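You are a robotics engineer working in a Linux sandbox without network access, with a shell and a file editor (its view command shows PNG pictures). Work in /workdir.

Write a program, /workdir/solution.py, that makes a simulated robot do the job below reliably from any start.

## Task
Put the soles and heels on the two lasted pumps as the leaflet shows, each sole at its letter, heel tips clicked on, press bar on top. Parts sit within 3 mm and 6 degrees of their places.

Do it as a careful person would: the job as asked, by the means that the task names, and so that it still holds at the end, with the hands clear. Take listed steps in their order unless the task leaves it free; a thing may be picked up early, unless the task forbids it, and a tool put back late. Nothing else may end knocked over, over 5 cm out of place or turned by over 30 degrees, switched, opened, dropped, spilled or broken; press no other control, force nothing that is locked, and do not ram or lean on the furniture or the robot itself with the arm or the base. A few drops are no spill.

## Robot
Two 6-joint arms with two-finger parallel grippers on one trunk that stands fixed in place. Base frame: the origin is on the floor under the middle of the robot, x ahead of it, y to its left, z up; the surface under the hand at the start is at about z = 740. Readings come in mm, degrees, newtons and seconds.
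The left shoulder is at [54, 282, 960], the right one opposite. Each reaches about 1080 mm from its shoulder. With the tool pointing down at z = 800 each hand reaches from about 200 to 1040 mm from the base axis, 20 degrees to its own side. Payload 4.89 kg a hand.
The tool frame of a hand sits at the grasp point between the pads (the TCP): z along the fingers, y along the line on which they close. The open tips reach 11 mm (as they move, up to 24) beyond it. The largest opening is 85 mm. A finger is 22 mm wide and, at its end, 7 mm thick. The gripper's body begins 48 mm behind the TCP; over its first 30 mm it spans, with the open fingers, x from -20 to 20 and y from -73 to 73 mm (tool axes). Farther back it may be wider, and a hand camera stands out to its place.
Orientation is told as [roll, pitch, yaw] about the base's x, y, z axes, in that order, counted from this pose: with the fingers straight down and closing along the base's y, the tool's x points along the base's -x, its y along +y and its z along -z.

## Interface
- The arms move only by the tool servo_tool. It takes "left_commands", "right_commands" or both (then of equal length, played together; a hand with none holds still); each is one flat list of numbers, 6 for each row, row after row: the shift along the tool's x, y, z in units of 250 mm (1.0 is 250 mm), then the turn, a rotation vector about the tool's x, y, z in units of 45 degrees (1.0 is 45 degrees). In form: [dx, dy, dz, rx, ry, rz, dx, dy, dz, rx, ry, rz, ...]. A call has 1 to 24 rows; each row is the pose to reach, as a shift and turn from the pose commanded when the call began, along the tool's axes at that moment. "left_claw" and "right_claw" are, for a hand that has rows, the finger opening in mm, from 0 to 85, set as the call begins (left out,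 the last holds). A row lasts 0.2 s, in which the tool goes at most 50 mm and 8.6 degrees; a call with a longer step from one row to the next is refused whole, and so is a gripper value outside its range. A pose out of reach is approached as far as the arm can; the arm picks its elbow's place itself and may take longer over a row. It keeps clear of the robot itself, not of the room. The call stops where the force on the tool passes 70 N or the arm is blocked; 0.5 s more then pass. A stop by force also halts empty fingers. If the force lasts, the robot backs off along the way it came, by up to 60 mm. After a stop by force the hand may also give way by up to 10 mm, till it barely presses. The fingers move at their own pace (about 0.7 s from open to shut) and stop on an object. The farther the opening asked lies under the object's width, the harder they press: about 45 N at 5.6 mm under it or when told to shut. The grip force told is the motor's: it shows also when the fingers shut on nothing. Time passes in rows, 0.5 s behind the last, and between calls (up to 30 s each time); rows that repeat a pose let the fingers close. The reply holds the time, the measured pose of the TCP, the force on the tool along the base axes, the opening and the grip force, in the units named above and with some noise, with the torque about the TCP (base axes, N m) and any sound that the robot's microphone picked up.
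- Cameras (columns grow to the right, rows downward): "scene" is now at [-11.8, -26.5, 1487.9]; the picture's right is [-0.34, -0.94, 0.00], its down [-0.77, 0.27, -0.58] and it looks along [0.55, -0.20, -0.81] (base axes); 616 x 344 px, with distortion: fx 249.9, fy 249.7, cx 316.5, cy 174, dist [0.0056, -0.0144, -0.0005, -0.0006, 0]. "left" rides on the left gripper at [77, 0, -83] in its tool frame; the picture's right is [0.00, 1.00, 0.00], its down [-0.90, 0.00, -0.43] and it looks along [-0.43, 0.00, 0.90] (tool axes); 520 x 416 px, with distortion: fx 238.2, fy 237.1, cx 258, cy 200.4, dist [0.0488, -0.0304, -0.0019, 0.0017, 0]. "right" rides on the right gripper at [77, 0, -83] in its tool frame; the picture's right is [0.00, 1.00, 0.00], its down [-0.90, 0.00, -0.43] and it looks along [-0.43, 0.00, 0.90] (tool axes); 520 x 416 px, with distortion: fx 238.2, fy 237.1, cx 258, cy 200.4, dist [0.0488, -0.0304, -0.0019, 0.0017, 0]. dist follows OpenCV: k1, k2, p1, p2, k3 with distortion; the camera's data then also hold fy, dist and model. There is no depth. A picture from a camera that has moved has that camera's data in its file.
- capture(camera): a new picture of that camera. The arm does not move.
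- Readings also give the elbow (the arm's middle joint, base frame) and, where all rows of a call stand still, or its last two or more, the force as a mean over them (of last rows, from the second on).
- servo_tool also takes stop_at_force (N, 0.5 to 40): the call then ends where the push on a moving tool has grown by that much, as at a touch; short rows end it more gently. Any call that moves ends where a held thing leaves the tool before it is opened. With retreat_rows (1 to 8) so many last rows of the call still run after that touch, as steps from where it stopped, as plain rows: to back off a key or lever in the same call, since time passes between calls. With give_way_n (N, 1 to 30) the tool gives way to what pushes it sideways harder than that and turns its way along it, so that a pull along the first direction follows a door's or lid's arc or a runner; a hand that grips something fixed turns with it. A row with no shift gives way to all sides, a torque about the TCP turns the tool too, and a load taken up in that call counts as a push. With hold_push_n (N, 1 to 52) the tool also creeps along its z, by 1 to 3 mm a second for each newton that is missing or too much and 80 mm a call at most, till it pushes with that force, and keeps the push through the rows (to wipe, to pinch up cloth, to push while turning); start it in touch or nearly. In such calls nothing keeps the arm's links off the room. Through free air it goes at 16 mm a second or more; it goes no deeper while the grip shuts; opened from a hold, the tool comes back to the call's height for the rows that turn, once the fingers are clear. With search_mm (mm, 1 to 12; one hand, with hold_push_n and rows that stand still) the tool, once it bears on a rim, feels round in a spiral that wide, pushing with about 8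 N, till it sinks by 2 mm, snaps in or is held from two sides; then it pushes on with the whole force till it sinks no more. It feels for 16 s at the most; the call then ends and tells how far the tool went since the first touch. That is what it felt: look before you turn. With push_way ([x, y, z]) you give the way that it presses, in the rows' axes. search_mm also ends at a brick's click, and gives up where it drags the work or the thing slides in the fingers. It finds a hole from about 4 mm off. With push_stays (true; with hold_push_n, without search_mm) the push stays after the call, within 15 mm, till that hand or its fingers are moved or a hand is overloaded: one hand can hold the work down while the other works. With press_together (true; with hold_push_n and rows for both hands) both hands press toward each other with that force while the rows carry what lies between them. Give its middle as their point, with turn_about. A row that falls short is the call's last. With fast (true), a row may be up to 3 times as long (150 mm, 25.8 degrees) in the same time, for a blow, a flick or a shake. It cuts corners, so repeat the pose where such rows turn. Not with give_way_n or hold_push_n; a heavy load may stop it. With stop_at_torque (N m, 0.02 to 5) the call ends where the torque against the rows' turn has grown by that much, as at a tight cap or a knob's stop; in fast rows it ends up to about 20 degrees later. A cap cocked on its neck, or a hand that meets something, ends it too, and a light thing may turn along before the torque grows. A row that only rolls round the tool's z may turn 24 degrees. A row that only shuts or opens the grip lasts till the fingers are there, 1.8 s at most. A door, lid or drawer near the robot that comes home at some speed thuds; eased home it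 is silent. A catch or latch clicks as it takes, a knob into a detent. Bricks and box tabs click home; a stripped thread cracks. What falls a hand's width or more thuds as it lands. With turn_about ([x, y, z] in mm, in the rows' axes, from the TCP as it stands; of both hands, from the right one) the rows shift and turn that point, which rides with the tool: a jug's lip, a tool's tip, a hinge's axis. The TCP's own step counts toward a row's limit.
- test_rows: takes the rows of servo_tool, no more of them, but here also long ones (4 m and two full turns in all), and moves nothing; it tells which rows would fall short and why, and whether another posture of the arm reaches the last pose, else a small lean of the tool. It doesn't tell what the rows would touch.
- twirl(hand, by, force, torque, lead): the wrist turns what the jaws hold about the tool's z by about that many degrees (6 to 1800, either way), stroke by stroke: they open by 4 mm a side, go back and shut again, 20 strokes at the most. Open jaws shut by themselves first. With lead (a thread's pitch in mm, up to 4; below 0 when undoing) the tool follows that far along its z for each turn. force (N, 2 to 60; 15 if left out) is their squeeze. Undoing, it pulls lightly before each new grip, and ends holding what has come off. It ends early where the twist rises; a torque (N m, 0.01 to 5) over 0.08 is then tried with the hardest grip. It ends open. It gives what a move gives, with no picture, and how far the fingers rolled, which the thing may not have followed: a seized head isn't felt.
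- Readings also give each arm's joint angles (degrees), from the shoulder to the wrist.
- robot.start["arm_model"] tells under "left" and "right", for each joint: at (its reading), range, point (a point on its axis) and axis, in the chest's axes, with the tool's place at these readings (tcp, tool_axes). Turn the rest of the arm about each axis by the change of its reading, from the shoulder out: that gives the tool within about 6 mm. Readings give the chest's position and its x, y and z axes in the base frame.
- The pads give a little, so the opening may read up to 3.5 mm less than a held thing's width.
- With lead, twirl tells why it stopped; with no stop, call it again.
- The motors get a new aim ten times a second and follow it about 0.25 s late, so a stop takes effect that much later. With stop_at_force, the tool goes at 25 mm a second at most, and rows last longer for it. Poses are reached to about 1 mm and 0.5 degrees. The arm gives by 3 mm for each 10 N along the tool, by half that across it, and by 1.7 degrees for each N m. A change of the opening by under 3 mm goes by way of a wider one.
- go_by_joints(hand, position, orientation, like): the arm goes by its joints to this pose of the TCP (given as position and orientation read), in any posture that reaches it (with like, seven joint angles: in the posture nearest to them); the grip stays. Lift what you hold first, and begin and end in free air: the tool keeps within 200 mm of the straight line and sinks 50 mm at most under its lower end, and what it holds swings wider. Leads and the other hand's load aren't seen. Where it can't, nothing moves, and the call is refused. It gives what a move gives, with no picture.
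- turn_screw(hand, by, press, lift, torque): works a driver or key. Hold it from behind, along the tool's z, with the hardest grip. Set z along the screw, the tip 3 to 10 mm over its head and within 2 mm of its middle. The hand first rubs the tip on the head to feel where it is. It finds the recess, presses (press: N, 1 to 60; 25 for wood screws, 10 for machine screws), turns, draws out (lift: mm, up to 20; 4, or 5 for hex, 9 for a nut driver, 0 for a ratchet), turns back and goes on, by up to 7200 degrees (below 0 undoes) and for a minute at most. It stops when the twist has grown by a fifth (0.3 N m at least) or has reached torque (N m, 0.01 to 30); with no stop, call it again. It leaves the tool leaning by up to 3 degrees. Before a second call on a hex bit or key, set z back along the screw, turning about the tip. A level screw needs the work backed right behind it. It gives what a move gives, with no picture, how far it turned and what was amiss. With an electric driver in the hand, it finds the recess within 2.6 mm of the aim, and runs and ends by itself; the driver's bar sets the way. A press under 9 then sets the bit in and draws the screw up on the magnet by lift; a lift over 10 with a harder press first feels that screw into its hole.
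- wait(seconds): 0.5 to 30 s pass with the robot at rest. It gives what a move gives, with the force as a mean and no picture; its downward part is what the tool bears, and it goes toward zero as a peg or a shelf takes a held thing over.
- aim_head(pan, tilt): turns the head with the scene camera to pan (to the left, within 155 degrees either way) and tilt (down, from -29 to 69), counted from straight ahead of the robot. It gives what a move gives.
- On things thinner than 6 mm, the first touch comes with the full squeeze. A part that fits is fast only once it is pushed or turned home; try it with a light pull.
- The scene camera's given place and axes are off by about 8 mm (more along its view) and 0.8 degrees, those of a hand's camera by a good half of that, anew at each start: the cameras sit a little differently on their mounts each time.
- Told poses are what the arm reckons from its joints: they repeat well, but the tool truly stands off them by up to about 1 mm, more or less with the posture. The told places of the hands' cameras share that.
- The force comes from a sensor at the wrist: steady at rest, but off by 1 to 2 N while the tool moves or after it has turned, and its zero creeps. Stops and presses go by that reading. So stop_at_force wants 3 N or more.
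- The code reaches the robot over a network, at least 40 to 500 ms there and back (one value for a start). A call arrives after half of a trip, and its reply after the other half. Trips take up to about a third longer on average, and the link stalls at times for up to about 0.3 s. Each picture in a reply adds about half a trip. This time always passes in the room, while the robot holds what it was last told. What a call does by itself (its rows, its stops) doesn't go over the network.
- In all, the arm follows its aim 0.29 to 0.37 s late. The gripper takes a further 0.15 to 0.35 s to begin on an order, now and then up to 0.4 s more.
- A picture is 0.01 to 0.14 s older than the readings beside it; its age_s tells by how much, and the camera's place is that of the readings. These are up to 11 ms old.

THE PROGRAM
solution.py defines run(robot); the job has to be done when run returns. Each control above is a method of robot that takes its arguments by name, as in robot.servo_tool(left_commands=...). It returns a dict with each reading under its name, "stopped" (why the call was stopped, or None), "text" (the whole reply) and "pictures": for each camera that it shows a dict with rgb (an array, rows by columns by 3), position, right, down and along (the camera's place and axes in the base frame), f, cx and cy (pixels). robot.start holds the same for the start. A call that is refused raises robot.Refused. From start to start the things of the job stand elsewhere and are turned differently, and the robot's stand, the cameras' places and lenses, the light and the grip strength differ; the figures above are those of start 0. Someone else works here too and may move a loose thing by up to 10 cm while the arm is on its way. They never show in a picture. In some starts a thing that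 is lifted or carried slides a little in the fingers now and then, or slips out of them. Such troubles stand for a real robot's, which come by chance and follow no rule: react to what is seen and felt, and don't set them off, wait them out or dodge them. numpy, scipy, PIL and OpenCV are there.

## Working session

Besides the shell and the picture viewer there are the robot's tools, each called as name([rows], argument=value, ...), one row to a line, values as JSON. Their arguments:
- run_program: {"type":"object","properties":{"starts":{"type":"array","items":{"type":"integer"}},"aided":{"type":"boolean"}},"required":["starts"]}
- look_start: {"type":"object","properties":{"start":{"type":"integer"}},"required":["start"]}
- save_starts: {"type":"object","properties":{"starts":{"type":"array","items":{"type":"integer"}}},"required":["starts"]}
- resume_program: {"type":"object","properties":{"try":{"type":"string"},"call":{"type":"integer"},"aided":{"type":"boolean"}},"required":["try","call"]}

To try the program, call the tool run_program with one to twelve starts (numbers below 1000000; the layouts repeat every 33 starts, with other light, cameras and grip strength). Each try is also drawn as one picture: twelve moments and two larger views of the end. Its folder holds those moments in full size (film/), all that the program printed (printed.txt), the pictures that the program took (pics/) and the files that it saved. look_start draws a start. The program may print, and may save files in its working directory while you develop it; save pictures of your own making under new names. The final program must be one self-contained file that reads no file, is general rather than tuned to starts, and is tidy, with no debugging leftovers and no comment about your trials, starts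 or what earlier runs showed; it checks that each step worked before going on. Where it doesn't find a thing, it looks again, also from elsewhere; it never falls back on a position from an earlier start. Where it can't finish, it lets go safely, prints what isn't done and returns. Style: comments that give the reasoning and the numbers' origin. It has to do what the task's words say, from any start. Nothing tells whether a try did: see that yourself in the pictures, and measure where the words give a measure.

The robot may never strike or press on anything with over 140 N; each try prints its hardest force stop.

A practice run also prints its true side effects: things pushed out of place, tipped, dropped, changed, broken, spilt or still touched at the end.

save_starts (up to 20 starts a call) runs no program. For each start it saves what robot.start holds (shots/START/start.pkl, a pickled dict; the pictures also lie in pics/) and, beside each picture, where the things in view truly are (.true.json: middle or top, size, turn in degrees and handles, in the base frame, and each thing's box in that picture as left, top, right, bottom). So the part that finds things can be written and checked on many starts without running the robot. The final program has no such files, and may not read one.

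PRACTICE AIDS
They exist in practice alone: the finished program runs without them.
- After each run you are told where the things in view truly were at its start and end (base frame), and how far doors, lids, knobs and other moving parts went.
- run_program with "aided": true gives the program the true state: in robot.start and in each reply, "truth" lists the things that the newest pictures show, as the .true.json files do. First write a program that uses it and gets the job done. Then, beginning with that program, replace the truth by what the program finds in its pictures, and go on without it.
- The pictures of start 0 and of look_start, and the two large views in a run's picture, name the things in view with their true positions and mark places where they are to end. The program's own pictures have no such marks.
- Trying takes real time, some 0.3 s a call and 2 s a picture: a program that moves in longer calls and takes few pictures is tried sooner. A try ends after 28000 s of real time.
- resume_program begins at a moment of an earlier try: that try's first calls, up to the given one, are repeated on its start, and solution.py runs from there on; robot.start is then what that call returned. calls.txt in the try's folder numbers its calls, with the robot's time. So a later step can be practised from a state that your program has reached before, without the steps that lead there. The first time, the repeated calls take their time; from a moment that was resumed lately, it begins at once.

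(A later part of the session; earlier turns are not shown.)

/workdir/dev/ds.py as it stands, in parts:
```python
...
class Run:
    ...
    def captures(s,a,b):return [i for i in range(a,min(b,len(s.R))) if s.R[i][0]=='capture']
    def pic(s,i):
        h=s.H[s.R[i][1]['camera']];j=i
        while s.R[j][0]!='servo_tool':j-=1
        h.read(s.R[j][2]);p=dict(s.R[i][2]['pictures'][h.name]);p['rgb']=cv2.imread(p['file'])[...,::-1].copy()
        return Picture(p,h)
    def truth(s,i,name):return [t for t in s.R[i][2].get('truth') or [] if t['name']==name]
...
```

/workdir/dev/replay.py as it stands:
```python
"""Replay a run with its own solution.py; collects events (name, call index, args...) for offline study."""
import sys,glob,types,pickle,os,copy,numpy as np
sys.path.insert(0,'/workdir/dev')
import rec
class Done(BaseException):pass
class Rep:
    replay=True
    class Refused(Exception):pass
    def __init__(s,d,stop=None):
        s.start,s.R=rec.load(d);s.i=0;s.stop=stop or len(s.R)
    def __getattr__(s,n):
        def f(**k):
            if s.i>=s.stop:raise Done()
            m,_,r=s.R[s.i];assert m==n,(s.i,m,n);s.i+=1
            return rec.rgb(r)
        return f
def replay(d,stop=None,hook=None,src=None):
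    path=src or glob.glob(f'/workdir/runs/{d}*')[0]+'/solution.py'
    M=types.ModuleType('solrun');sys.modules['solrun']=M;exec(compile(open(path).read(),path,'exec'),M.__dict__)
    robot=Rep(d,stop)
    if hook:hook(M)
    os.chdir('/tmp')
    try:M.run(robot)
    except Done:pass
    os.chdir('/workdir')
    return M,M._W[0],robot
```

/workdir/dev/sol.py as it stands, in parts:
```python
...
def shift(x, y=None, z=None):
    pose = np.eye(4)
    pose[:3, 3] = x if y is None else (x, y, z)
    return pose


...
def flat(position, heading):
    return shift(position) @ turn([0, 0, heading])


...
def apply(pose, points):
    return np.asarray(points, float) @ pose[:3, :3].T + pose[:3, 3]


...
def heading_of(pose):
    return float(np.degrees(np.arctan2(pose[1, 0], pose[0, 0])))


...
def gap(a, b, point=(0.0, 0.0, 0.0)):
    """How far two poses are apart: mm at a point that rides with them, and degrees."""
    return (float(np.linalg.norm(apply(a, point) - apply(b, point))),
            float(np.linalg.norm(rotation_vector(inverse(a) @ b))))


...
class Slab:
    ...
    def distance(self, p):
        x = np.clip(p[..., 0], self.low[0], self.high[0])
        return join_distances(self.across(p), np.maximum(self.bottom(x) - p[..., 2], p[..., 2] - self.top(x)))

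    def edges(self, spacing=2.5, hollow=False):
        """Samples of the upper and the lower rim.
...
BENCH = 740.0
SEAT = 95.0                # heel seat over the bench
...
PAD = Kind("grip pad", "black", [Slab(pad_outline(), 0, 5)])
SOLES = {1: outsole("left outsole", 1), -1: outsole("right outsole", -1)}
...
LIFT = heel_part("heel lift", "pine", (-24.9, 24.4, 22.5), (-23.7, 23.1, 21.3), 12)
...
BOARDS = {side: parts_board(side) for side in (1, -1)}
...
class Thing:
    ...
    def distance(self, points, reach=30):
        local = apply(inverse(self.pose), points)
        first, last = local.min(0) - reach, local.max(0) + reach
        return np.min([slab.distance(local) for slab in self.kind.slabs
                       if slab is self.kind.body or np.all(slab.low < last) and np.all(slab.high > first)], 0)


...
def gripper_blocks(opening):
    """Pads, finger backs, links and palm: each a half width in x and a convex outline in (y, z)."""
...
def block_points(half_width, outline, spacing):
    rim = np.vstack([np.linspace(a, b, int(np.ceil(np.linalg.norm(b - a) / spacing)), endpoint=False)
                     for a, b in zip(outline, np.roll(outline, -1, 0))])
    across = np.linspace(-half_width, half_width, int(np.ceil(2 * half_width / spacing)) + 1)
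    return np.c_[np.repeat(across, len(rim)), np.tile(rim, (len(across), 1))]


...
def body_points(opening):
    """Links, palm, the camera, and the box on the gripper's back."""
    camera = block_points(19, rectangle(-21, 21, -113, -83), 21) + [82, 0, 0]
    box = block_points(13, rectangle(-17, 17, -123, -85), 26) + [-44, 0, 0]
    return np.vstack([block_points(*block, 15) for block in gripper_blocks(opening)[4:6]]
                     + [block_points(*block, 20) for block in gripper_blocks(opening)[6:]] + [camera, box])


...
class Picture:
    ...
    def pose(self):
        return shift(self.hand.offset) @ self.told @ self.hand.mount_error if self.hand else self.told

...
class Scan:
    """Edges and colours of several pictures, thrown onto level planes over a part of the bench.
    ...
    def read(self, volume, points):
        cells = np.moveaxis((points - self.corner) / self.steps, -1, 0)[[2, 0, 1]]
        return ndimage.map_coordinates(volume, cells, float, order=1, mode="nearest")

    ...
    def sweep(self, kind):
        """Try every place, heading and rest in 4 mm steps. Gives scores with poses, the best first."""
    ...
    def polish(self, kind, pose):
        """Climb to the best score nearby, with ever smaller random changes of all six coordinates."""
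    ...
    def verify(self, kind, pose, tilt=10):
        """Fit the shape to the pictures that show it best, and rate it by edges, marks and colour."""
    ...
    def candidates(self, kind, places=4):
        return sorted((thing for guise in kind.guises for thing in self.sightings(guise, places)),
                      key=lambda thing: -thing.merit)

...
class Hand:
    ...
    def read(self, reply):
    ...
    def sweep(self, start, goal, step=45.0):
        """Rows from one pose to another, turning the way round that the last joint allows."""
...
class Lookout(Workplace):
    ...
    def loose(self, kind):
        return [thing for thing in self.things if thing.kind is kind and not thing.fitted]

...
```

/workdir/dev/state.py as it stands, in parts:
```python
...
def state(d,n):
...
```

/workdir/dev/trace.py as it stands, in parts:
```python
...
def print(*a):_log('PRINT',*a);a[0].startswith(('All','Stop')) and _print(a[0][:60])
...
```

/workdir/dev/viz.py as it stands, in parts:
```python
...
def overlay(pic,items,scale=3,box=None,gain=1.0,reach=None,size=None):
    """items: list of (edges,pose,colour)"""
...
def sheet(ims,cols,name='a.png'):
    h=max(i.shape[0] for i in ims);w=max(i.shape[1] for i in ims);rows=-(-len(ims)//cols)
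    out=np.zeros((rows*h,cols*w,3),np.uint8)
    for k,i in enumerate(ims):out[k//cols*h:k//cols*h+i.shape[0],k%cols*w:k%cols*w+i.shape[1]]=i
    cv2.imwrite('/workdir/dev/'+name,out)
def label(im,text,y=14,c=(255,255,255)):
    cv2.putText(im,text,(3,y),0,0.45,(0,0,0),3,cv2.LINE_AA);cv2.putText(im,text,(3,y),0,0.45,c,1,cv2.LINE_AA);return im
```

```bash
cd /workdir && awk '$1>=299 && $1<=338' runs/036_start324/log.txt | grep 'play\|pick\|RAKE' | cut -c1-190; echo; awk '$1>=376 && $1<=414' runs/036_start333/log.txt | grep 'play\|pick\|RAKE' | cut -c1-190; cat dev/ds.py | head -40; cat dev/viz.py | head -30; cat dev/state.py
```

```text
299  pick r c15.9 tip(79.4 4.4 0.4) z(0.69 -0.45 -0.57) x(-0.7 -0.3 -0.6) w43/49 drop None out(14 14 18)
300    play r 1 claw 49  off(0.1 0.0 0.0) F(0.1 1.6 1.9) w 49.3 
303    play r 10  stop_at_f=6  off(0.4 0.1 0.7) F(0.0 -0.3 3.0) w 49.7 
304    play r 6  stop_at_f=6 STOP stopped in row 5 (right hand): the force on the tool changed off(-0.3 -0.1 7.8) F(-0.5 -0.6 1.2) w 49.7 
310  pick r c15.1 tip(72.4 1.9 -3.6) z(0.41 -0.51 -0.75) x(-0.9 -0.1 -0.4) w43/49 drop None out(14 14 18)
311    play r 1 claw 49  off(-0.2 0.0 -0.1) F(3.5 -0.5 -1.1) w 49.3 
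314    play r 10  stop_at_f=6  off(0.3 -0.0 -0.0) F(0.0 -0.3 0.1) w 49.3 
315    play r 5  stop_at_f=6 STOP stopped in row 5 (right hand): the force on the tool changed off(-0.6 -0.2 4.4) F(0.2 -0.4 0.9) w 49.3 
321  pick r c14.4 tip(72.8 2.0 -4.6) z(0.41 -0.51 -0.75) x(-0.9 -0.1 -0.4) w43/49 drop None out(14 14 8)
322    play r 1 claw 49  off(0.0 0.0 -0.1) F(2.5 -0.8 -0.8) w 49.3 
325    play r 10  stop_at_f=6  off(0.2 0.7 0.5) F(0.3 0.3 0.2) w 49.3 
326    play r 6  stop_at_f=6 STOP stopped in row 6 (right hand): the force on the tool changed off(-0.7 -0.6 4.9) F(0.5 -0.4 1.2) w 49.3 
332  RAKE
333    play r 1 claw 0  off(0.0 0.0 -0.1) F(1.9 -0.8 -1.0) w 0.0 
335    play r 10  stop_at_f=5 STOP stopped in row 3 (right hand): the force on the tool changed off(0.2 0.2 19.4) F(-0.1 -0.4 1.1) w 0.0 
336    play r 4  hold_push=6  off(0.2 -0.9 -1.1) F(-1.1 -1.2 3.9) w 0.0 
337    play r 21  stop_at_f=9  off(-0.1 0.5 -1.9) F(0.3 0.2 0.0) w 0.0 

376  pick r c16.3 tip(80.8 -3.1 -3.7) z(0.33 0.57 -0.75) x(-0.9 0.1 -0.4) w43/49 drop None out(-20 0 18)
377    play r 1 claw 49  off(0.0 0.0 -0.1) F(0.0 0.6 3.4) w 49.3 
380    play r 10  stop_at_f=6 STOP stopped in row 10 (right hand): the force on the tool change off(0.5 -0.4 1.2) F(-0.5 0.7 2.3) w 49.3 
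394  RAKE
395    play r 1 claw 0  off(-0.1 0.1 -0.1) F(-0.3 0.7 -3.6) w 0.0 
397    play r 10  stop_at_f=5 STOP stopped in row 10 (right hand): the force on the tool change off(0.4 -0.3 4.1) F(0.1 0.7 0.2) w 0.0 
398    play r 4  hold_push=6  off(0.2 0.2 -0.9) F(-1.4 0.9 6.3) w 0.0 
399    play r 21  stop_at_f=9  off(-0.8 1.9 -1.2) F(-2.2 6.1 3.5) w 0.0 
405  pick r c12.9 tip(73.6 -3.9 0.4) z(0.09 0.55 -0.83) x(-1.0 -0.1 -0.2) w43/59 drop None out(0 0 8)
406    play r 1 claw 59  off(0.0 -0.1 0.0) F(0.2 -1.2 -8.6) w 59.2 
409    play r 10  stop_at_f=6  off(-0.3 0.0 0.6) F(-0.7 0.0 0.6) w 59.2 
410    play r 6  stop_at_f=6  off(-0.4 0.1 -0.1) F(0.3 0.7 -0.4) w 59.2 
411    play r 1  stop_at_f=5  off(0.8 -0.4 -0.0) F(0.0 0.4 0.7) w 59.2 
412    play r 1 claw 33  off(0.1 1.5 0.9) F(-0.2 3.1 1.0) w 33.9 
413    play r 1 claw 59  off(0.0 0.4 0.1) F(0.3 -0.7 0.3) w 58.2 
"""Run(d): pictures and logged looks of a recorded run, with the current sources"""
import sys,re,os,pickle,glob;sys.path.insert(0,'/workdir/dev')
import rec,sol
from viz import *
np.set_printoptions(precision=2,suppress=True,linewidth=170)
K={k.name:k for k in STOCK};_J=Jig();sol.Jig=lambda:_J
class Run:
    def __init__(s,d):
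        s.d=d;s.start,s.R=rec.load(d);s.W=W=Cobbler(s);s.log=open(f'/workdir/runs/{d}/log.txt').read().split('\n')
        s.H={h.name:h for h in W.hands};fn=f'/workdir/runs/{d}/cal.pkl'
        n=int(next(l for l in s.log if ' jig ' in l).split()[0])
        if not os.path.exists(fn):
            W.jig_pose=spot_jig(Picture(s.start['pictures']['scene']),W.jig,shift(600,0,835),560,8)[0]
            for h in W.hands:
                pose,_=calibrate(h,[s.pic(i) for i in s.captures(0,n) if s.R[i][1]['camera']==h.name],W.jig,W.jig_pose)
                if h is W.right:W.jig_pose=pose
                h.correct(apply(W.jig_pose,W.jig.centre)-apply(pose,W.jig.centre))
            for i in s.captures(n,n+28):s.pic(i)
            pickle.dump((W.jig_pose,[(h.mount_error,h.offset,h.greens) for h in W.hands]),open(fn,'wb'))
        W.jig_pose,C=pickle.load(open(fn,'rb'))
        for h,c in zip(W.hands,C):h.mount_error,h.offset,h.greens=c
    def captures(s,a,b):return [i for i in range(a,min(b,len(s.R))) if s.R[i][0]=='capture']
    def pic(s,i):
        h=s.H[s.R[i][1]['camera']];j=i
        while s.R[j][0]!='servo_tool':j-=1
        h.read(s.R[j][2]);p=dict(s.R[i][2]['pictures'][h.name]);p['rgb']=cv2.imread(p['file'])[...,::-1].copy()
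        return Picture(p,h)
    def truth(s,i,name):return [t for t in s.R[i][2].get('truth') or [] if t['name']==name]
    def looks(s):
        """(call, 'close'|'inspect', kind, step, capture indices, line)"""
        steps={x.name:x for x in leaflet()};prev=0;st=leaflet()[0]
        for l in s.log:
            w=l.split()
            if len(w)<2 or not w[0].isdigit():continue
            n=int(w[0])
            if w[1]=='STEP':st=steps[' '.join(w[2:-1])]
            if w[1]=='inspect':yield n,'inspect',st.kind,st,s.captures(prev,n),l
            if w[1]=='close' and w[3]!='None':yield n,'close',K[w[3]+' '+w[4]],st,s.captures(prev,n),l
            prev=n
def runs(*prefixes):
import cv2,numpy as np
from sol import *
def overlay(pic,items,scale=3,box=None,gain=1.0,reach=None,size=None):
    """items: list of (edges,pose,colour)"""
    pts=[(pic.project(apply(T,e[:,0])),c) for e,T,c in items]
    if box is None:
        a=np.vstack([p for p,_ in pts]);box=np.r_[a.min(0)-12,a.max(0)+12]
    box=np.array(box,float)
    if size:
        c=(box[:2]+box[2:])/2;scale=min(size[0]/(box[2]-box[0]),size[1]/(box[3]-box[1]));box=np.r_[c-np.array(size)/scale/2,c+np.array(size)/scale/2]
    M=np.array([[scale,0,-box[0]*scale],[0,scale,-box[1]*scale]])
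    im=cv2.warpAffine(np.ascontiguousarray(pic.rgb[...,::-1]),M,size or (int((box[2]-box[0])*scale),int((box[3]-box[1])*scale)),flags=cv2.INTER_CUBIC)
    im=np.clip(im*float(gain),0,255).astype(np.uint8)
    for (e,T,c),(p,_) in zip(items,pts):
        if reach:
            f=pic.find_edges(e,T,reach);p=pic.project(apply(T,f[0]))
        for q in (p-box[:2])*scale:
            if np.abs(q).max()<5000:cv2.circle(im,(int(q[0]*16),int(q[1]*16)),14,c,-1,cv2.LINE_AA,4)
    return im
def sheet(ims,cols,name='a.png'):
    h=max(i.shape[0] for i in ims);w=max(i.shape[1] for i in ims);rows=-(-len(ims)//cols)
    out=np.zeros((rows*h,cols*w,3),np.uint8)
    for k,i in enumerate(ims):out[k//cols*h:k//cols*h+i.shape[0],k%cols*w:k%cols*w+i.shape[1]]=i
    cv2.imwrite('/workdir/dev/'+name,out)
def label(im,text,y=14,c=(255,255,255)):
    cv2.putText(im,text,(3,y),0,0.45,(0,0,0),3,cv2.LINE_AA);cv2.putText(im,text,(3,y),0,0.45,c,1,cv2.LINE_AA);return im
"""state(run, call): the Workplace of a run at that call, rebuilt with the current sources (cached)."""
from replay import *
def state(d,n):
    fn=f'/workdir/dev/st_{d}_{n}.pkl'
    if not os.path.exists(fn):
        def hook(M):
            M._print=lambda *a:None
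            if hasattr(M,'_lower'):M.Cobbler.lower=M._lower
        M,W,rb=replay(d,n,hook)
        th=[(t.kind.name,t.pose,t.fitted,t.kind.guises.index(t.guise),(t.kind.body.outline,t.kind.body.high[2]) if t.kind.name=='clutter' else [s for s,b in M.BOARDS.items() if b is t.kind]) for t in W.things]
        pickle.dump((W.jig_pose,th,[(h.mount_error,h.offset,h.greens,h.pose,h.opening,h.grip and (h.grip.kind.name,h.grip.tool,h.grip.width,h.grip.goal)) for h in W.hands]),open(fn,'wb'))
    import sol
    jig,th,H=pickle.load(open(fn,'rb'));W=sol.Cobbler(Rep(d));W.jig_pose=jig
    K={k.name:k for k in [*sol.STOCK,sol.PLATE]}
    for name,pose,fitted,g,x in th:
        k=sol.Kind('clutter',None,[sol.Slab(x[0],0,x[1])],spacing=20) if name=='clutter' else sol.BOARDS[x[0]] if name=='parts board' else K[name].guises[g]
        t=sol.Thing(k,pose);t.fitted=fitted;W.things.append(t)
    for h,v in zip(W.hands,H):
        h.mount_error,h.offset,h.greens,h.pose,h.opening,g=v
        if g:h.grip=sol.Grip(sol.Thing(K[g[0]],jig),g[1],g[2],5,0);h.grip.goal=g[3];h.grip.hand=h
    return W
```

```bash
cd /workdir && export OMP_NUM_THREADS=1; grep -m1 ' survey' runs/036_start324/log.txt | cut -c1-200; grep -o "parts board middle[^;]*" runs/036_start324/*.txt | head -3; cat > dev/z7.py <<'EOF'
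import sys;sys.path.insert(0,'dev')
from ds import *
from state import state
R=Run('036_start324');W=state('036_start324',302)
b=[t for t in W.things if t.kind is BOARDS[1]][0];t=W.loose(SOLES[1])[0]
print(b.pose[:3,3],heading_of(b.pose),[ (x['centre'],x['yaw']) for i in R.captures(280,330) for x in R.truth(i,'parts board')][:2])
E=np.vstack([s.edges(3)[0] for s in b.kind.slabs])
ims=[]
for i in R.captures(295,303)+R.captures(322,326):
    p=R.pic(i);ims.append(label(overlay(p,[(E,b.pose,(0,255,255)),(t.kind.rim,t.pose,(255,0,255))],1.35,(0,0,520,416)),str(i)))
sheet(ims,2)
EOF
timeout 550 python dev/z7.py
```

```text
52 survey jig plate 1.00(662 -220 743)h-0 t0 | parts board 0.45(649 52 742)h0 t0 | parts board 0.48(644 -505 742)h-0 t0 | steel shank 0.99(465 -424 750)h76 t21 | heel block 0.97(323 20 747)h119 t0 | h
[648.8   51.68 739.23] 0.40479197599651945 []
```

View /workdir/dev/a.png

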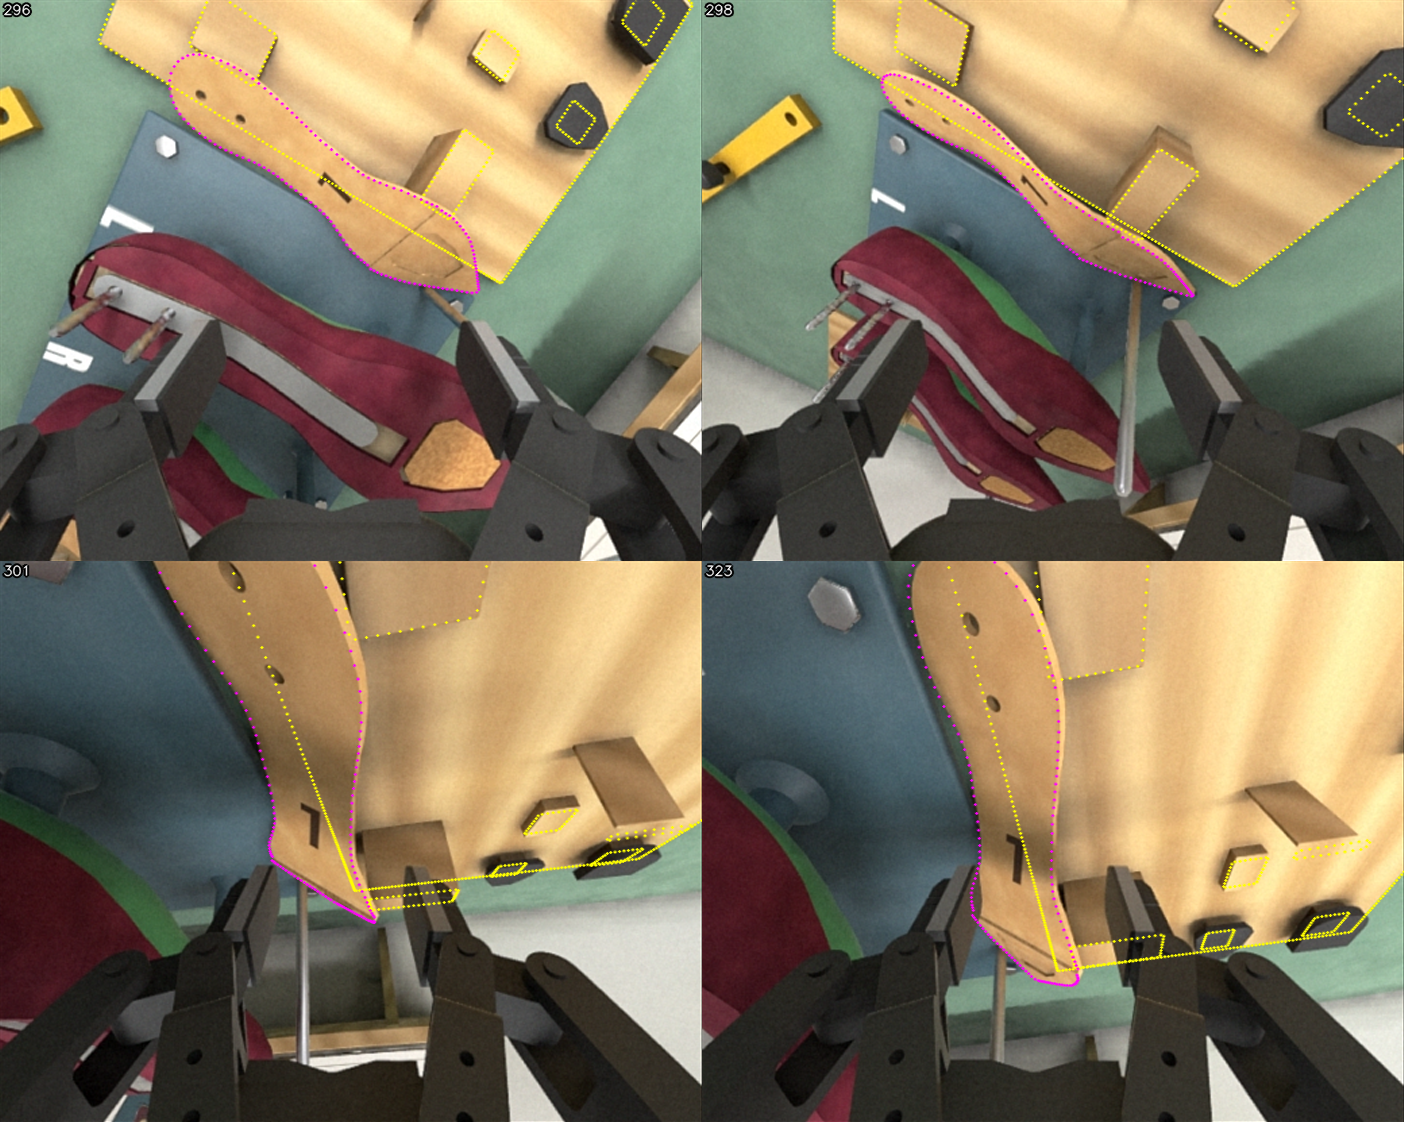

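```bash
cd /workdir && export OMP_NUM_THREADS=1; cat > dev/z8.py <<'EOF'
import sys;sys.path.insert(0,'dev')
from ds import *
from state import state
R=Run('036_start324');W=state('036_start324',302)
t=W.loose(SOLES[1])[0];h=W.right
for i in (302,303,304,313,314,315,324,325,326):
    h.read(R.R[i-1][2]) if R.R[i-1][0]=='servo_tool' else h.read(R.R[i-2][2])
    f=apply(h.pose,np.vstack([block_points(*b,1) for b in gripper_blocks(49)[:4]]))
    print(i,h.pose[:3,3],'y',h.pose[:3,1],'to part %.1f'%t.distance(f).min(),'to rest %.1f'%W.distance(f,t).min(),'lowest %.1f'%f[:,2].min(),'body %.1f'%W.distance(apply(h.pose,body_points(49))).min())
EOF
timeout 300 python dev/z8.py; for n in 325 331 327; do echo "== $n"; L=$(grep DROPTEST runs/036_start$n/log.txt | tail -1 | cut -d' ' -f1); awk -v L=$L '$1>=L' runs/036_start$n/log.txt | grep -v 'play\|sight' | cut -c1-165 | head -24; done
```

```text
302 [628.9 -60.5 813.2] y [0.12 0.99 0.08] to part 26.6 to rest 28.9 lowest 786.9 body 18.5
303 [629.5 -59.8 776.1] y [0.12 0.99 0.08] to part -1.4 to rest 3.4 lowest 749.8 body 10.4
304 [628.8 -60.  775.7] y [0.12 0.99 0.07] to part -1.3 to rest 2.9 lowest 749.6 body 10.5
313 [628.6 -59.8 813.3] y [0.13 0.99 0.09] to part 28.4 to rest 29.4 lowest 786.9 body 19.3
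314 [628.9 -60.4 775.9] y [0.12 0.99 0.08] to part 1.0 to rest 3.6 lowest 749.7 body 9.3
315 [628.  -60.6 772.8] y [0.12 0.99 0.08] to part -1.1 to rest 1.6 lowest 746.7 body 9.1
324 [629.5 -60.  812.3] y [0.13 0.99 0.08] to part 26.9 to rest 29.6 lowest 786.2 body 19.5
325 [629.4 -59.  775.8] y [0.13 0.99 0.08] to part -0.0 to rest 4.4 lowest 749.6 body 10.9
326 [628.5 -60.3 772.7] y [0.13 0.99 0.08] to part -1.5 to rest 1.8 lowest 746.6 body 9.6
== 325
872  DROPTEST heel lift on pump R (557 -255 896)
876 PRINT heel lift on pump R: dropped
891 around press bar 0.93(477 -160 745)h90 t0
917 survey jig plate 1.00(662 -170 744)h0 t0 | parts board 0.76(643 116 743)h-0 t0 | parts board 0.75(665 -456 743)h8 t0 | heel tip 0.94(769 197 757)h0 t1 | press ba
922 PRINT heel lift on pump R: the right hand did not get there: it fell short
930  close l None 
936 around 
936 PRINT heel lift on pump R: the heel lift is not where it was seen
962 survey jig plate 1.00(662 -170 744)h0 t0 | parts board 0.76(643 115 743)h-0 t0 | parts board 0.85(664 -456 742)h8 t0 | heel tip 0.93(769 197 757)h0 t0 | heel tip
974 around 
981  close l None 
987 around 
987 PRINT heel lift on pump R: the heel lift is not where it was seen
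1013 survey jig plate 1.00(662 -170 744)h0 t0 | parts board 0.69(643 115 743)h-0 t0 | parts board 0.82(664 -456 743)h8 t0 | press bar 0.90(477 -160 744)h-90 t1 | hee
1025 around 
1033  close l None 
1039 around 
1039 PRINT heel lift on pump R: the heel lift is not where it was seen
1064 survey jig plate 1.00(662 -170 744)h0 t0 | parts board 0.66(643 115 743)h-0 t0 | parts board 0.85(665 -456 743)h8 t0 | heel tip 0.94(768 197 757)h-0 t1 | press 
1076 around 
1076 PRINT heel lift on pump R: no heel lift is to be seen
1104 survey jig plate 1.00(662 -170 744)h0 t0 | parts board 0.80(643 116 742)h-0 t0 | parts board 0.86(664 -456 742)h8 t0 | heel tip 0.94(769 198 757)h-0 t0 | press 
1116 around 
1116 PRINT heel lift on pump R: no heel lift is to be seen
== 331
532  DROPTEST grip pad on pump L (729 -167 972)
536 PRINT grip pad on pump L: dropped
551 around 
555   ref grip pad now 0.06 ref 0.52 direct -0.03 right H155 true(0.6 0.5 -0.0)y0 t0
555  close r grip pad 0.94(771 -548 756)h-2 t1 true(0.6 0.5 -0.0)y0 t0
555  pick r c3.2 tip(-0.0 -4.3 2.5) z(-0.00 -0.17 -0.98) x(-0.0 -1.0 0.2) w46/62 drop 2.0 out(0 0 8)
581 PRINT grip pad on pump L: the grip pad doesn't go on
581  LAY_DOWN
581  spot (460.0 -320.0 741.0)(0.0 0.0 -80.0) tilt 0
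591  close r grip pad 0.97(460 -320 742)h-80 t0 true(-0.3 0.3 -0.5)y-0 t0
591  pick r c2.4 tip(0.0 0.0 0.6) z(0.00 0.00 -1.00) x(-0.0 -1.0 0.0) w46/62 drop 2.0 out(0 0 8)
617 PRINT grip pad on pump L: the grip pad doesn't go on
617  LAY_DOWN
617  spot (460.0 -300.0 740.0)(-0.0 -0.0 -100.0) tilt 0
627  close r grip pad 0.93(460 -300 742)h-100 t0 true(-0.4 0.1 -0.5)y0 t0
627  pick r c2.4 tip(0.0 0.0 0.6) z(0.00 0.00 -1.00) x(-0.0 -1.0 0.0) w46/62 drop 2.0 out(0 0 8)
653 PRINT grip pad on pump L: the grip pad doesn't go on
653  LAY_DOWN
653  spot (460.0 -300.0 740.0)(-0.0 -0.0 -100.0) tilt 0
663  close r grip pad 0.95(460 -300 742)h-100 t0 true(0.4 0.5 -0.5)y0 t0
663  pick r c2.4 tip(0.0 0.0 0.6) z(0.00 0.00 -1.00) x(-0.0 -1.0 0.0) w46/62 drop 2.0 out(0 0 8)
689 PRINT grip pad on pump L: the grip pad doesn't go on
689  LAY_DOWN
689  spot (460.0 -300.0 740.0)(-0.0 -0.0 -100.0) tilt 0
== 327
823  DROPTEST press bar (707 -167 941)
827 PRINT press bar: dropped
842 around press bar 0.91(644 -165 850)h-90 t21
846  close r press bar 0.91(644 -165 851)h-90 t21 true(-0.7 -0.2 0.3)y-0 t22
846  pick r c0.4 tip(0.0 0.0 1.5) z(0.00 0.00 -1.00) x(-1.0 0.0 0.0) w24/40 drop 0.0 out(0 0 8)
852 PRINT press bar: the fingers met something over the press bar
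857  close r press bar 0.91(644 -165 851)h-90 t21 true(-0.5 0.0 0.5)y-0 t22
857  pick r c0.4 tip(0.0 0.0 1.5) z(0.00 0.00 -1.00) x(1.0 0.0 0.0) w24/40 drop 0.0 out(0 0 8)
863 PRINT press bar: the fingers met something over the press bar
868  close r press bar 0.87(644 -165 850)h-90 t21 true(-0.7 0.1 0.8)y-0 t22
868  pick r c1.8 tip(-8.3 0.0 5.3) z(-0.34 0.00 -0.94) x(-0.9 0.0 0.3) w24/40 drop 0.0 out(0 0 8)
874 PRINT press bar: the fingers met something over the press bar
879  close r press bar 0.91(644 -165 851)h-90 t21 true(-0.5 0.1 0.6)y-0 t22
879  RAKE
879  pick r c2.9 tip(8.3 0.0 5.3) z(0.34 0.00 -0.94) x(0.9 0.0 0.3) w24/40 drop 0.0 out(0 0 8)
885 PRINT press bar: the fingers met something over the press bar
890  close r press bar 0.93(644 -165 851)h-90 t22 true(-0.5 0.2 0.8)y-0 t22
890  RAKE
890  pick r c2.8 tip(-8.3 0.0 5.3) z(-0.34 0.00 -0.94) x(0.9 0.0 -0.3) w24/40 drop 0.0 out(0 0 8)
895 PRINT press bar: the fingers met something over the press bar
901  close l press bar 0.92(644 -165 850)h-90 t22 true(-0.5 0.3 1.2)y-0 t22
907  close r press bar 0.94(644 -165 850)h-90 t21 true(-0.5 0.2 1.0)y-0 t22
907  RAKE
907  pick l c3.1 tip(8.3 0.0 5.3) z(0.34 0.00 -0.94) x(0.9 0.0 0.3) w24/40 drop 0.0 out(0 0 8)
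```

```bash
cd /workdir
cat src/e_scan.py
```

```text
# ------------------------------------------------------------------------------------------------
# Finding things on the bench
# ------------------------------------------------------------------------------------------------

class Scan:
    """Edges and colours of several pictures, thrown onto level planes over a part of the bench.

    A real edge falls on the same spot from every view in the plane of its own height, so a shape
    is looked for by summing along its rim through these planes.
    """
    CELL, LAYER, LAYERS = 2.0, 6.0, 10

    def __init__(self, place, pictures, low, high, kinds, floor=BENCH):
        self.pictures, self.floor = pictures, floor
        self.masks = [picture.past_shoes(place.jig, place.jig_pose) if floor == BENCH else picture.free
                      for picture in pictures]
        self.corner = np.r_[low[:2], floor + 3]
        self.steps = np.array([self.CELL, self.CELL, self.LAYER])
        self.size = np.r_[np.ceil(np.subtract(high[:2], low[:2]) / self.CELL), self.LAYERS].astype(int)
        self.grid = np.float32(np.moveaxis(np.indices(self.size[:2]), 0, -1) * self.CELL + self.corner[:2])
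        self.seen = np.zeros((self.LAYERS, *self.size[:2]), np.float32)
        self.edges = np.zeros((2, *self.seen.shape), np.float32)
        self.tints = {colour: np.zeros(self.seen.shape, np.float16)
                      for colour in {"green"} | {guise.colour for kind in kinds for guise in kind.guises}}
        for picture, mask in zip(pictures, self.masks):
            self.add(picture, mask)
        self.indoors = place.jig.room_distance(apply(inverse(place.jig_pose), np.insert(self.grid, 2, BENCH, -1))) > 2
        share = self.indoors / (self.seen + 0.01)
        self.edges *= share
        for colour, tint in self.tints.items():
            self.tints[colour] = np.uint8(tint * share * 100 + 0.5)  # per cent, to save memory

    def add(self, picture, mask):
        eye = picture.pose[:3, 3]
        height = eye[2] - BENCH
        first, last = (np.clip((eye[:2] + side * 1.4 * height - self.corner[:2]) / self.CELL, 0, self.size[:2])
                       .astype(int) for side in (-1, 1))
        if np.any(last - first < 5):
            return
        window = np.s_[first[0]:last[0], first[1]:last[1]]
        smooth = cv2.GaussianBlur(picture.opponent, (0, 0), 170 / height)
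        likenesses = [picture.likeness(colour) for colour in self.tints]
        steep = np.float32((300 / height) / (1 + np.sum((self.grid[window] - eye[:2]) ** 2, -1) / height ** 2) ** 3)
        for layer in range(self.LAYERS):
            plane = np.insert(self.grid[window], 2, self.corner[2] + layer * self.LAYER, -1)
            pixels = np.float32(picture.project(plane))
            plan = sample(smooth, pixels)
            dx, dy = (cv2.Sobel(plan, cv2.CV_32F, *order, scale=1 / 8) for order in ((0, 1), (1, 0)))
            # Twice the edge's angle, so that it doesn't matter which side is the lighter one.
            doubled = [product @ np.ones(3, np.float32) for product in (dx * dx - dy * dy, 2 * dx * dy)]
            strongest = cv2.dilate(np.hypot(*doubled), np.ones((3, 3))) + 3.5 ** 2
            weight = sample(np.float32(mask), pixels) * steep
            shares = [1] + [d / strongest for d in doubled] + [sample(likeness, pixels) for likeness in likenesses]
            for total, share in zip([self.seen, *self.edges, *self.tints.values()], shares):
                total[layer][window] += weight * share

    def read(self, volume, points):
        cells = np.moveaxis((points - self.corner) / self.steps, -1, 0)[[2, 0, 1]]
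        return ndimage.map_coordinates(volume, cells, float, order=1, mode="nearest")

    def score(self, kind, poses):
        """How well each pose's rim lies on edges and its face on the kind's colour."""
        edges = np.vstack([thinned(kind.rim, 48), thinned(kind.marks, 12)])
        rim, face = apply_each(poses, edges[:, 0]), apply_each(poses, thinned(kind.face, 24))
        along = apply_each(poses, edges[:, 1]) - poses[:, None, :3, 3]
        doubled = 2 * np.arctan2(along[..., 0], -along[..., 1])
        on_edges = self.read(self.edges[0], rim) * np.cos(doubled) + self.read(self.edges[1], rim) * np.sin(doubled)
        return on_edges.mean(1) * (0.4 + 0.006 * self.read(self.tints[kind.colour], face).mean(1))

    def sweep(self, kind):
        """Try every place, heading and rest in 4 mm steps. Gives scores with poses, the best first."""
        bins = np.float32(np.arange(8) * np.pi / 4)
        pad = int(1.5 * kind.radius / 4) + 2
        maps = [[np.int16(cv2.dilate(np.maximum(cos * np.cos(a) + sin * np.sin(a), 0), np.ones((3, 3)))[::2, ::2] * 500)
                 for a in bins] + [np.int16(tint[::2, ::2]) * 5]
                for cos, sin, tint in zip(*self.edges, self.tints[kind.colour])]
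        maps = np.pad(maps, [(0, 0), (0, 0), (pad, pad), (pad, pad)])
        rows, columns = np.array(maps.shape[2:]) - 2 * pad

        def mean(points, channels):
            total = np.zeros((rows, columns), np.int16)
            cells = np.round((points - [0, 0, 3]) / [4, 4, self.LAYER]).astype(int) + [pad, pad, 0]
            for (i, j, layer), channel in zip(cells.tolist(), channels):
                total += maps[min(max(layer, 0), self.LAYERS - 1), channel, i:i + rows, j:j + columns]
            return total * np.float32(0.002 / len(points))

        rim, face, found = thinned(kind.rim, 28), thinned(kind.face, 12), []
        for rest, lowest in itertools.product(kind.rests, (0,) if kind.colour == "board" else (0, 7, 14)):
            for heading in np.linspace(0, 360, int(kind.radius * 1.2), endpoint=False):
                pose = flat([0, 0, lowest - apply(rest, kind.skin)[:, 2].min()], heading) @ rest
                pose[:2, 3] -= apply(pose, kind.centre)[:2]
                along = rim[:, 1] @ pose[:2, :3].T
                points, ways = apply(pose, rim[:, 0]), np.arctan2(along[:, 0], -along[:, 1]) * 8 / np.pi
                ways = np.round(ways).astype(int) % 8
                # Both sides have to match, or any straight edge would get half the score.
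                scores = np.sqrt(mean(points[:14], ways[:14]) * mean(points[14:], ways[14:]))
                scores *= 0.4 + 0.6 * mean(apply(pose, face), itertools.repeat(8))
                for _ in range(2):
                    _, best, _, (j, i) = cv2.minMaxLoc(scores)
                    found.append((best, shift(*self.corner[:2] + [4 * i, 4 * j], self.floor) @ pose))
                    cv2.circle(scores, (j, i), 6, 0, -1)
        return sorted(found, key=lambda item: -item[0])

    def polish(self, kind, pose):
        """Climb to the best score nearby, with ever smaller random changes of all six coordinates."""
        random = np.random.default_rng(0)
        half = (kind.body.high - kind.body.low) / 2
        usual = np.r_[2, 2, 3, np.degrees([2.5 / half[1], 3.5 / half[0], 2.5 / half[0]])]
        if kind.colour == "board":
            usual[2:5] = 0
        for size in (1.3, 1, 1, 0.7, 0.5, 0.35, 0.25):
            steps = random.normal(size=(120, 6)) * usual * size * (random.random((120, 6)) < 0.6)
            steps[0] = 0
            poses = np.tile(np.eye(4), (len(steps), 1, 1))
            poses[:, :3, :3] = Rotation.from_rotvec(steps[:, 3:], degrees=True).as_matrix()
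            poses[:, :3, 3] = steps[:, :3] + kind.centre - poses[:, :3, :3] @ kind.centre
            poses = pose @ poses
            poses[:, 2, 3] = np.maximum(poses[:, 2, 3], self.floor - (poses[:, 2, :3] @ kind.skin.T).min(1))
            scores = self.score(kind, poses)
            pose = poses[scores.argmax()]
        return scores.max(), pose

    def verify(self, kind, pose, tilt=10):
        """Fit the shape to the pictures that show it best, and rate it by edges, marks and colour."""
        face = apply(pose, kind.face)
        ratings = [picture.shows(picture.project(face), mask).mean() * unit(picture.pose[:3, 3] - face[0])[2]
                   / np.linalg.norm(picture.pose[:3, 3] - face[0]) for picture, mask in zip(self.pictures, self.masks)]
        best = [i for i in np.argsort(ratings)[::-1][:5] if ratings[i] >= 0.3 * max(ratings)]
        pictures, masks = [self.pictures[i] for i in best], [self.masks[i] for i in best]
        spread = (10, 10, 0.5, 0.1, 0.1, 10) if kind.colour == "board" else (10, 10, 10, tilt, tilt, 10)
        pose, merit = fit(kind, pose, pictures, (3, 2, 1.5, 1.5), spread, masks)
        if len(kind.marks):
            merit *= 0.6 + 0.4 * min(support(kind.marks, pose, pictures, masks) / 0.7, 1)
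        if kind is TIP and support(np.vstack(hole_rims(TIP.body.high[2])), pose, pictures, masks) > 0.4:
            merit *= 0.7  # its sockets show, so it is on its back
        colour = self.read(self.tints[kind.colour], apply(pose, kind.face)).mean() / 100
        sunk = self.floor - apply(pose, kind.skin)[:, 2].min()  # a flatter look-alike fits only there
        return Thing(kind, pose, merit * min(0.3 + colour, 1) * np.interp(sunk, (3, 10), (1, 0.7)))

    def candidates(self, kind, places=4):
        return sorted((thing for guise in kind.guises for thing in self.sightings(guise, places)),
                      key=lambda thing: -thing.merit)

    def sightings(self, kind, places):
        """The likeliest few places of the kind, each with its rival ways of lying there."""
        groups = []
        for score, pose in self.sweep(kind):
            if score < 0.25:
                break
            group = next((g for g in groups if gap(g[0][1], pose, kind.centre)[0] < 0.6 * kind.radius), None)
            if group is None and len(groups) < places:
                groups.append([(score, pose)])
            elif group and len(group) < 8 and score > 0.75 * group[0][0]:
                apart = np.array([np.abs(apply(p - pose, kind.skin)).max() for _, p in group])
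                if apart.min() > 9 and np.sum(apart < 0.5 * kind.radius) < 3:
                    group.append((score, pose))
        found = []
        for group in groups:
            rivals = [self.polish(kind, pose) for _, pose in group]
            enough = max(0.15, 0.75 * max(score for score, _ in rivals))
            found += [self.verify(kind, pose) for score, pose in rivals if score >= enough]
        return found

    def clutter(self, known):
        """Whatever else hides the bench from all views, as boxes as high as it could be."""
        hidden = (self.tints["green"] < 15) & (self.seen > 0.3) & self.indoors
        for thing in known:
            plane = np.insert(self.grid, 2, thing.centre[2], -1)
            hidden &= thing.kind.body.across(apply(inverse(thing.pose), plane)) > 10
        count, labels = cv2.connectedComponents(cv2.morphologyEx(np.uint8(hidden[0]), cv2.MORPH_OPEN, np.ones((7, 7))))
        heights, found = np.cumprod(hidden, 0).sum(0) * self.LAYER, []
        for cells in (labels == k for k in range(1, count)):
            middle, size, heading = cv2.minAreaRect(self.grid[cells])
            height = np.percentile(heights[cells], 80)
            outline = rectangle(-0.5, 0.5, -0.5, 0.5) * np.add(size, 4)
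            box = Slab(outline, 0, height + 6 if height < self.LAYERS * self.LAYER else 110)
            found.append(Thing(Kind("clutter", None, [box], spacing=20), flat([*middle, BENCH], heading)))
        return found
```

```bash
cd /workdir && export OMP_NUM_THREADS=1; cat > dev/z9.py <<'EOF'
import sys;sys.path.insert(0,'dev')
from ds import *
for d,a,b,k,true in(('036_start325',876,891,LIFT,(587,-226,864,0)),('036_start331',536,551,PAD,(734,-161,878.5,-3))):
    R=Run(d);W=R.W;I=R.captures(a,b);P=[R.pic(i) for i in I];hi=P[3:];mid=apply(W.jig_pose,W.jig.centre)
    T=flat(true[:3],true[3])@shift(-k.centre)
    print(d,I,[p.pose[:3,3]-mid for p in hi])
    for h in(-24,-3,18,39):
        S=Scan(W,hi,mid-220,mid+220,[k],BENCH+SEAT+h)
        sw=S.sweep(k)
        print(h,'true score %.2f merit %.2f'%(S.polish(k,T)[0],S.verify(k,T).merit),'sweep',[round(float(s),2) for s,p in sw if gap(p,T,k.centre)[0]<9][:2],round(float(sw[0][0]),2),[(round(t.merit,2),(t.centre-true[:3]).round().tolist()) for t in S.candidates(k)[:3]])
    sheet([overlay(p,[(k.rim,T,(255,0,255))],size=(400,300)) for p in hi],3,'a%s.png'%d[-3:])
EOF
timeout 550 python dev/z9.py
```

```text
036_start325 [880, 882, 884, 886, 888, 890] [array([ 22.48, -47.36, 309.18]), array([ 25.14,  89.98, 298.68]), array([-107.8 ,   -0.07,  281.83])]
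-24 true score 0.58 merit 0.97 sweep [] 0.47 [(np.float64(0.43), [3.0, 118.0, -24.0]), (np.float64(0.41), [1.0, 121.0, -29.0]), (np.float64(0.41), [-2.0, 1.0, -27.0])]
-3 true score 0.61 merit 0.97 sweep [] 0.67 [(np.float64(0.97), [0.0, 0.0, 1.0]), (np.float64(0.92), [0.0, 111.0, 0.0]), (np.float64(0.74), [1.0, 112.0, -1.0])]
18 true score 0.58 merit 0.97 sweep [0.83, 0.67] 0.87 [(np.float64(0.97), [0.0, 0.0, 1.0]), (np.float64(0.97), [0.0, 0.0, 1.0]), (np.float64(0.93), [0.0, 111.0, 0.0])]
39 true score 0.20 merit 0.68 sweep [] 0.41 [(np.float64(0.45), [4.0, 107.0, 13.0]), (np.float64(0.41), [4.0, 1.0, 12.0]), (np.float64(0.34), [-4.0, 104.0, 25.0])]
036_start331 [540, 542, 544, 546, 548, 550] [array([-21.35,  23.31, 307.  ]), array([ 62.35, -76.75, 295.92]), array([132.48,  62.43, 277.3 ])]
-24 true score 0.36 merit 0.90 sweep [] 0.28 [(np.float64(0.31), [12.0, 5.0, -47.0]), (np.float64(0.29), [-4.0, 1.0, -36.0]), (np.float64(0.29), [7.0, 1.0, -34.0])]
-3 true score 0.66 merit 0.90 sweep [] 0.34 [(np.float64(0.35), [12.0, 5.0, -27.0]), (np.float64(0.32), [7.0, 1.0, -35.0]), (np.float64(0.31), [1.0, -4.0, -33.0])]
18 true score 0.66 merit 0.90 sweep [] 0.66 [(np.float64(0.91), [3.0, -2.0, -2.0]), (np.float64(0.9), [3.0, -2.0, -2.0]), (np.float64(0.9), [3.0, -2.0, -1.0])]
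39 true score 0.60 merit 0.90 sweep [0.8, 0.67] 0.8 [(np.float64(0.9), [3.0, -2.0, -1.0]), (np.float64(0.9), [3.0, -2.0, -1.0]), (np.float64(0.9), [3.0, -2.0, -1.0])]
```

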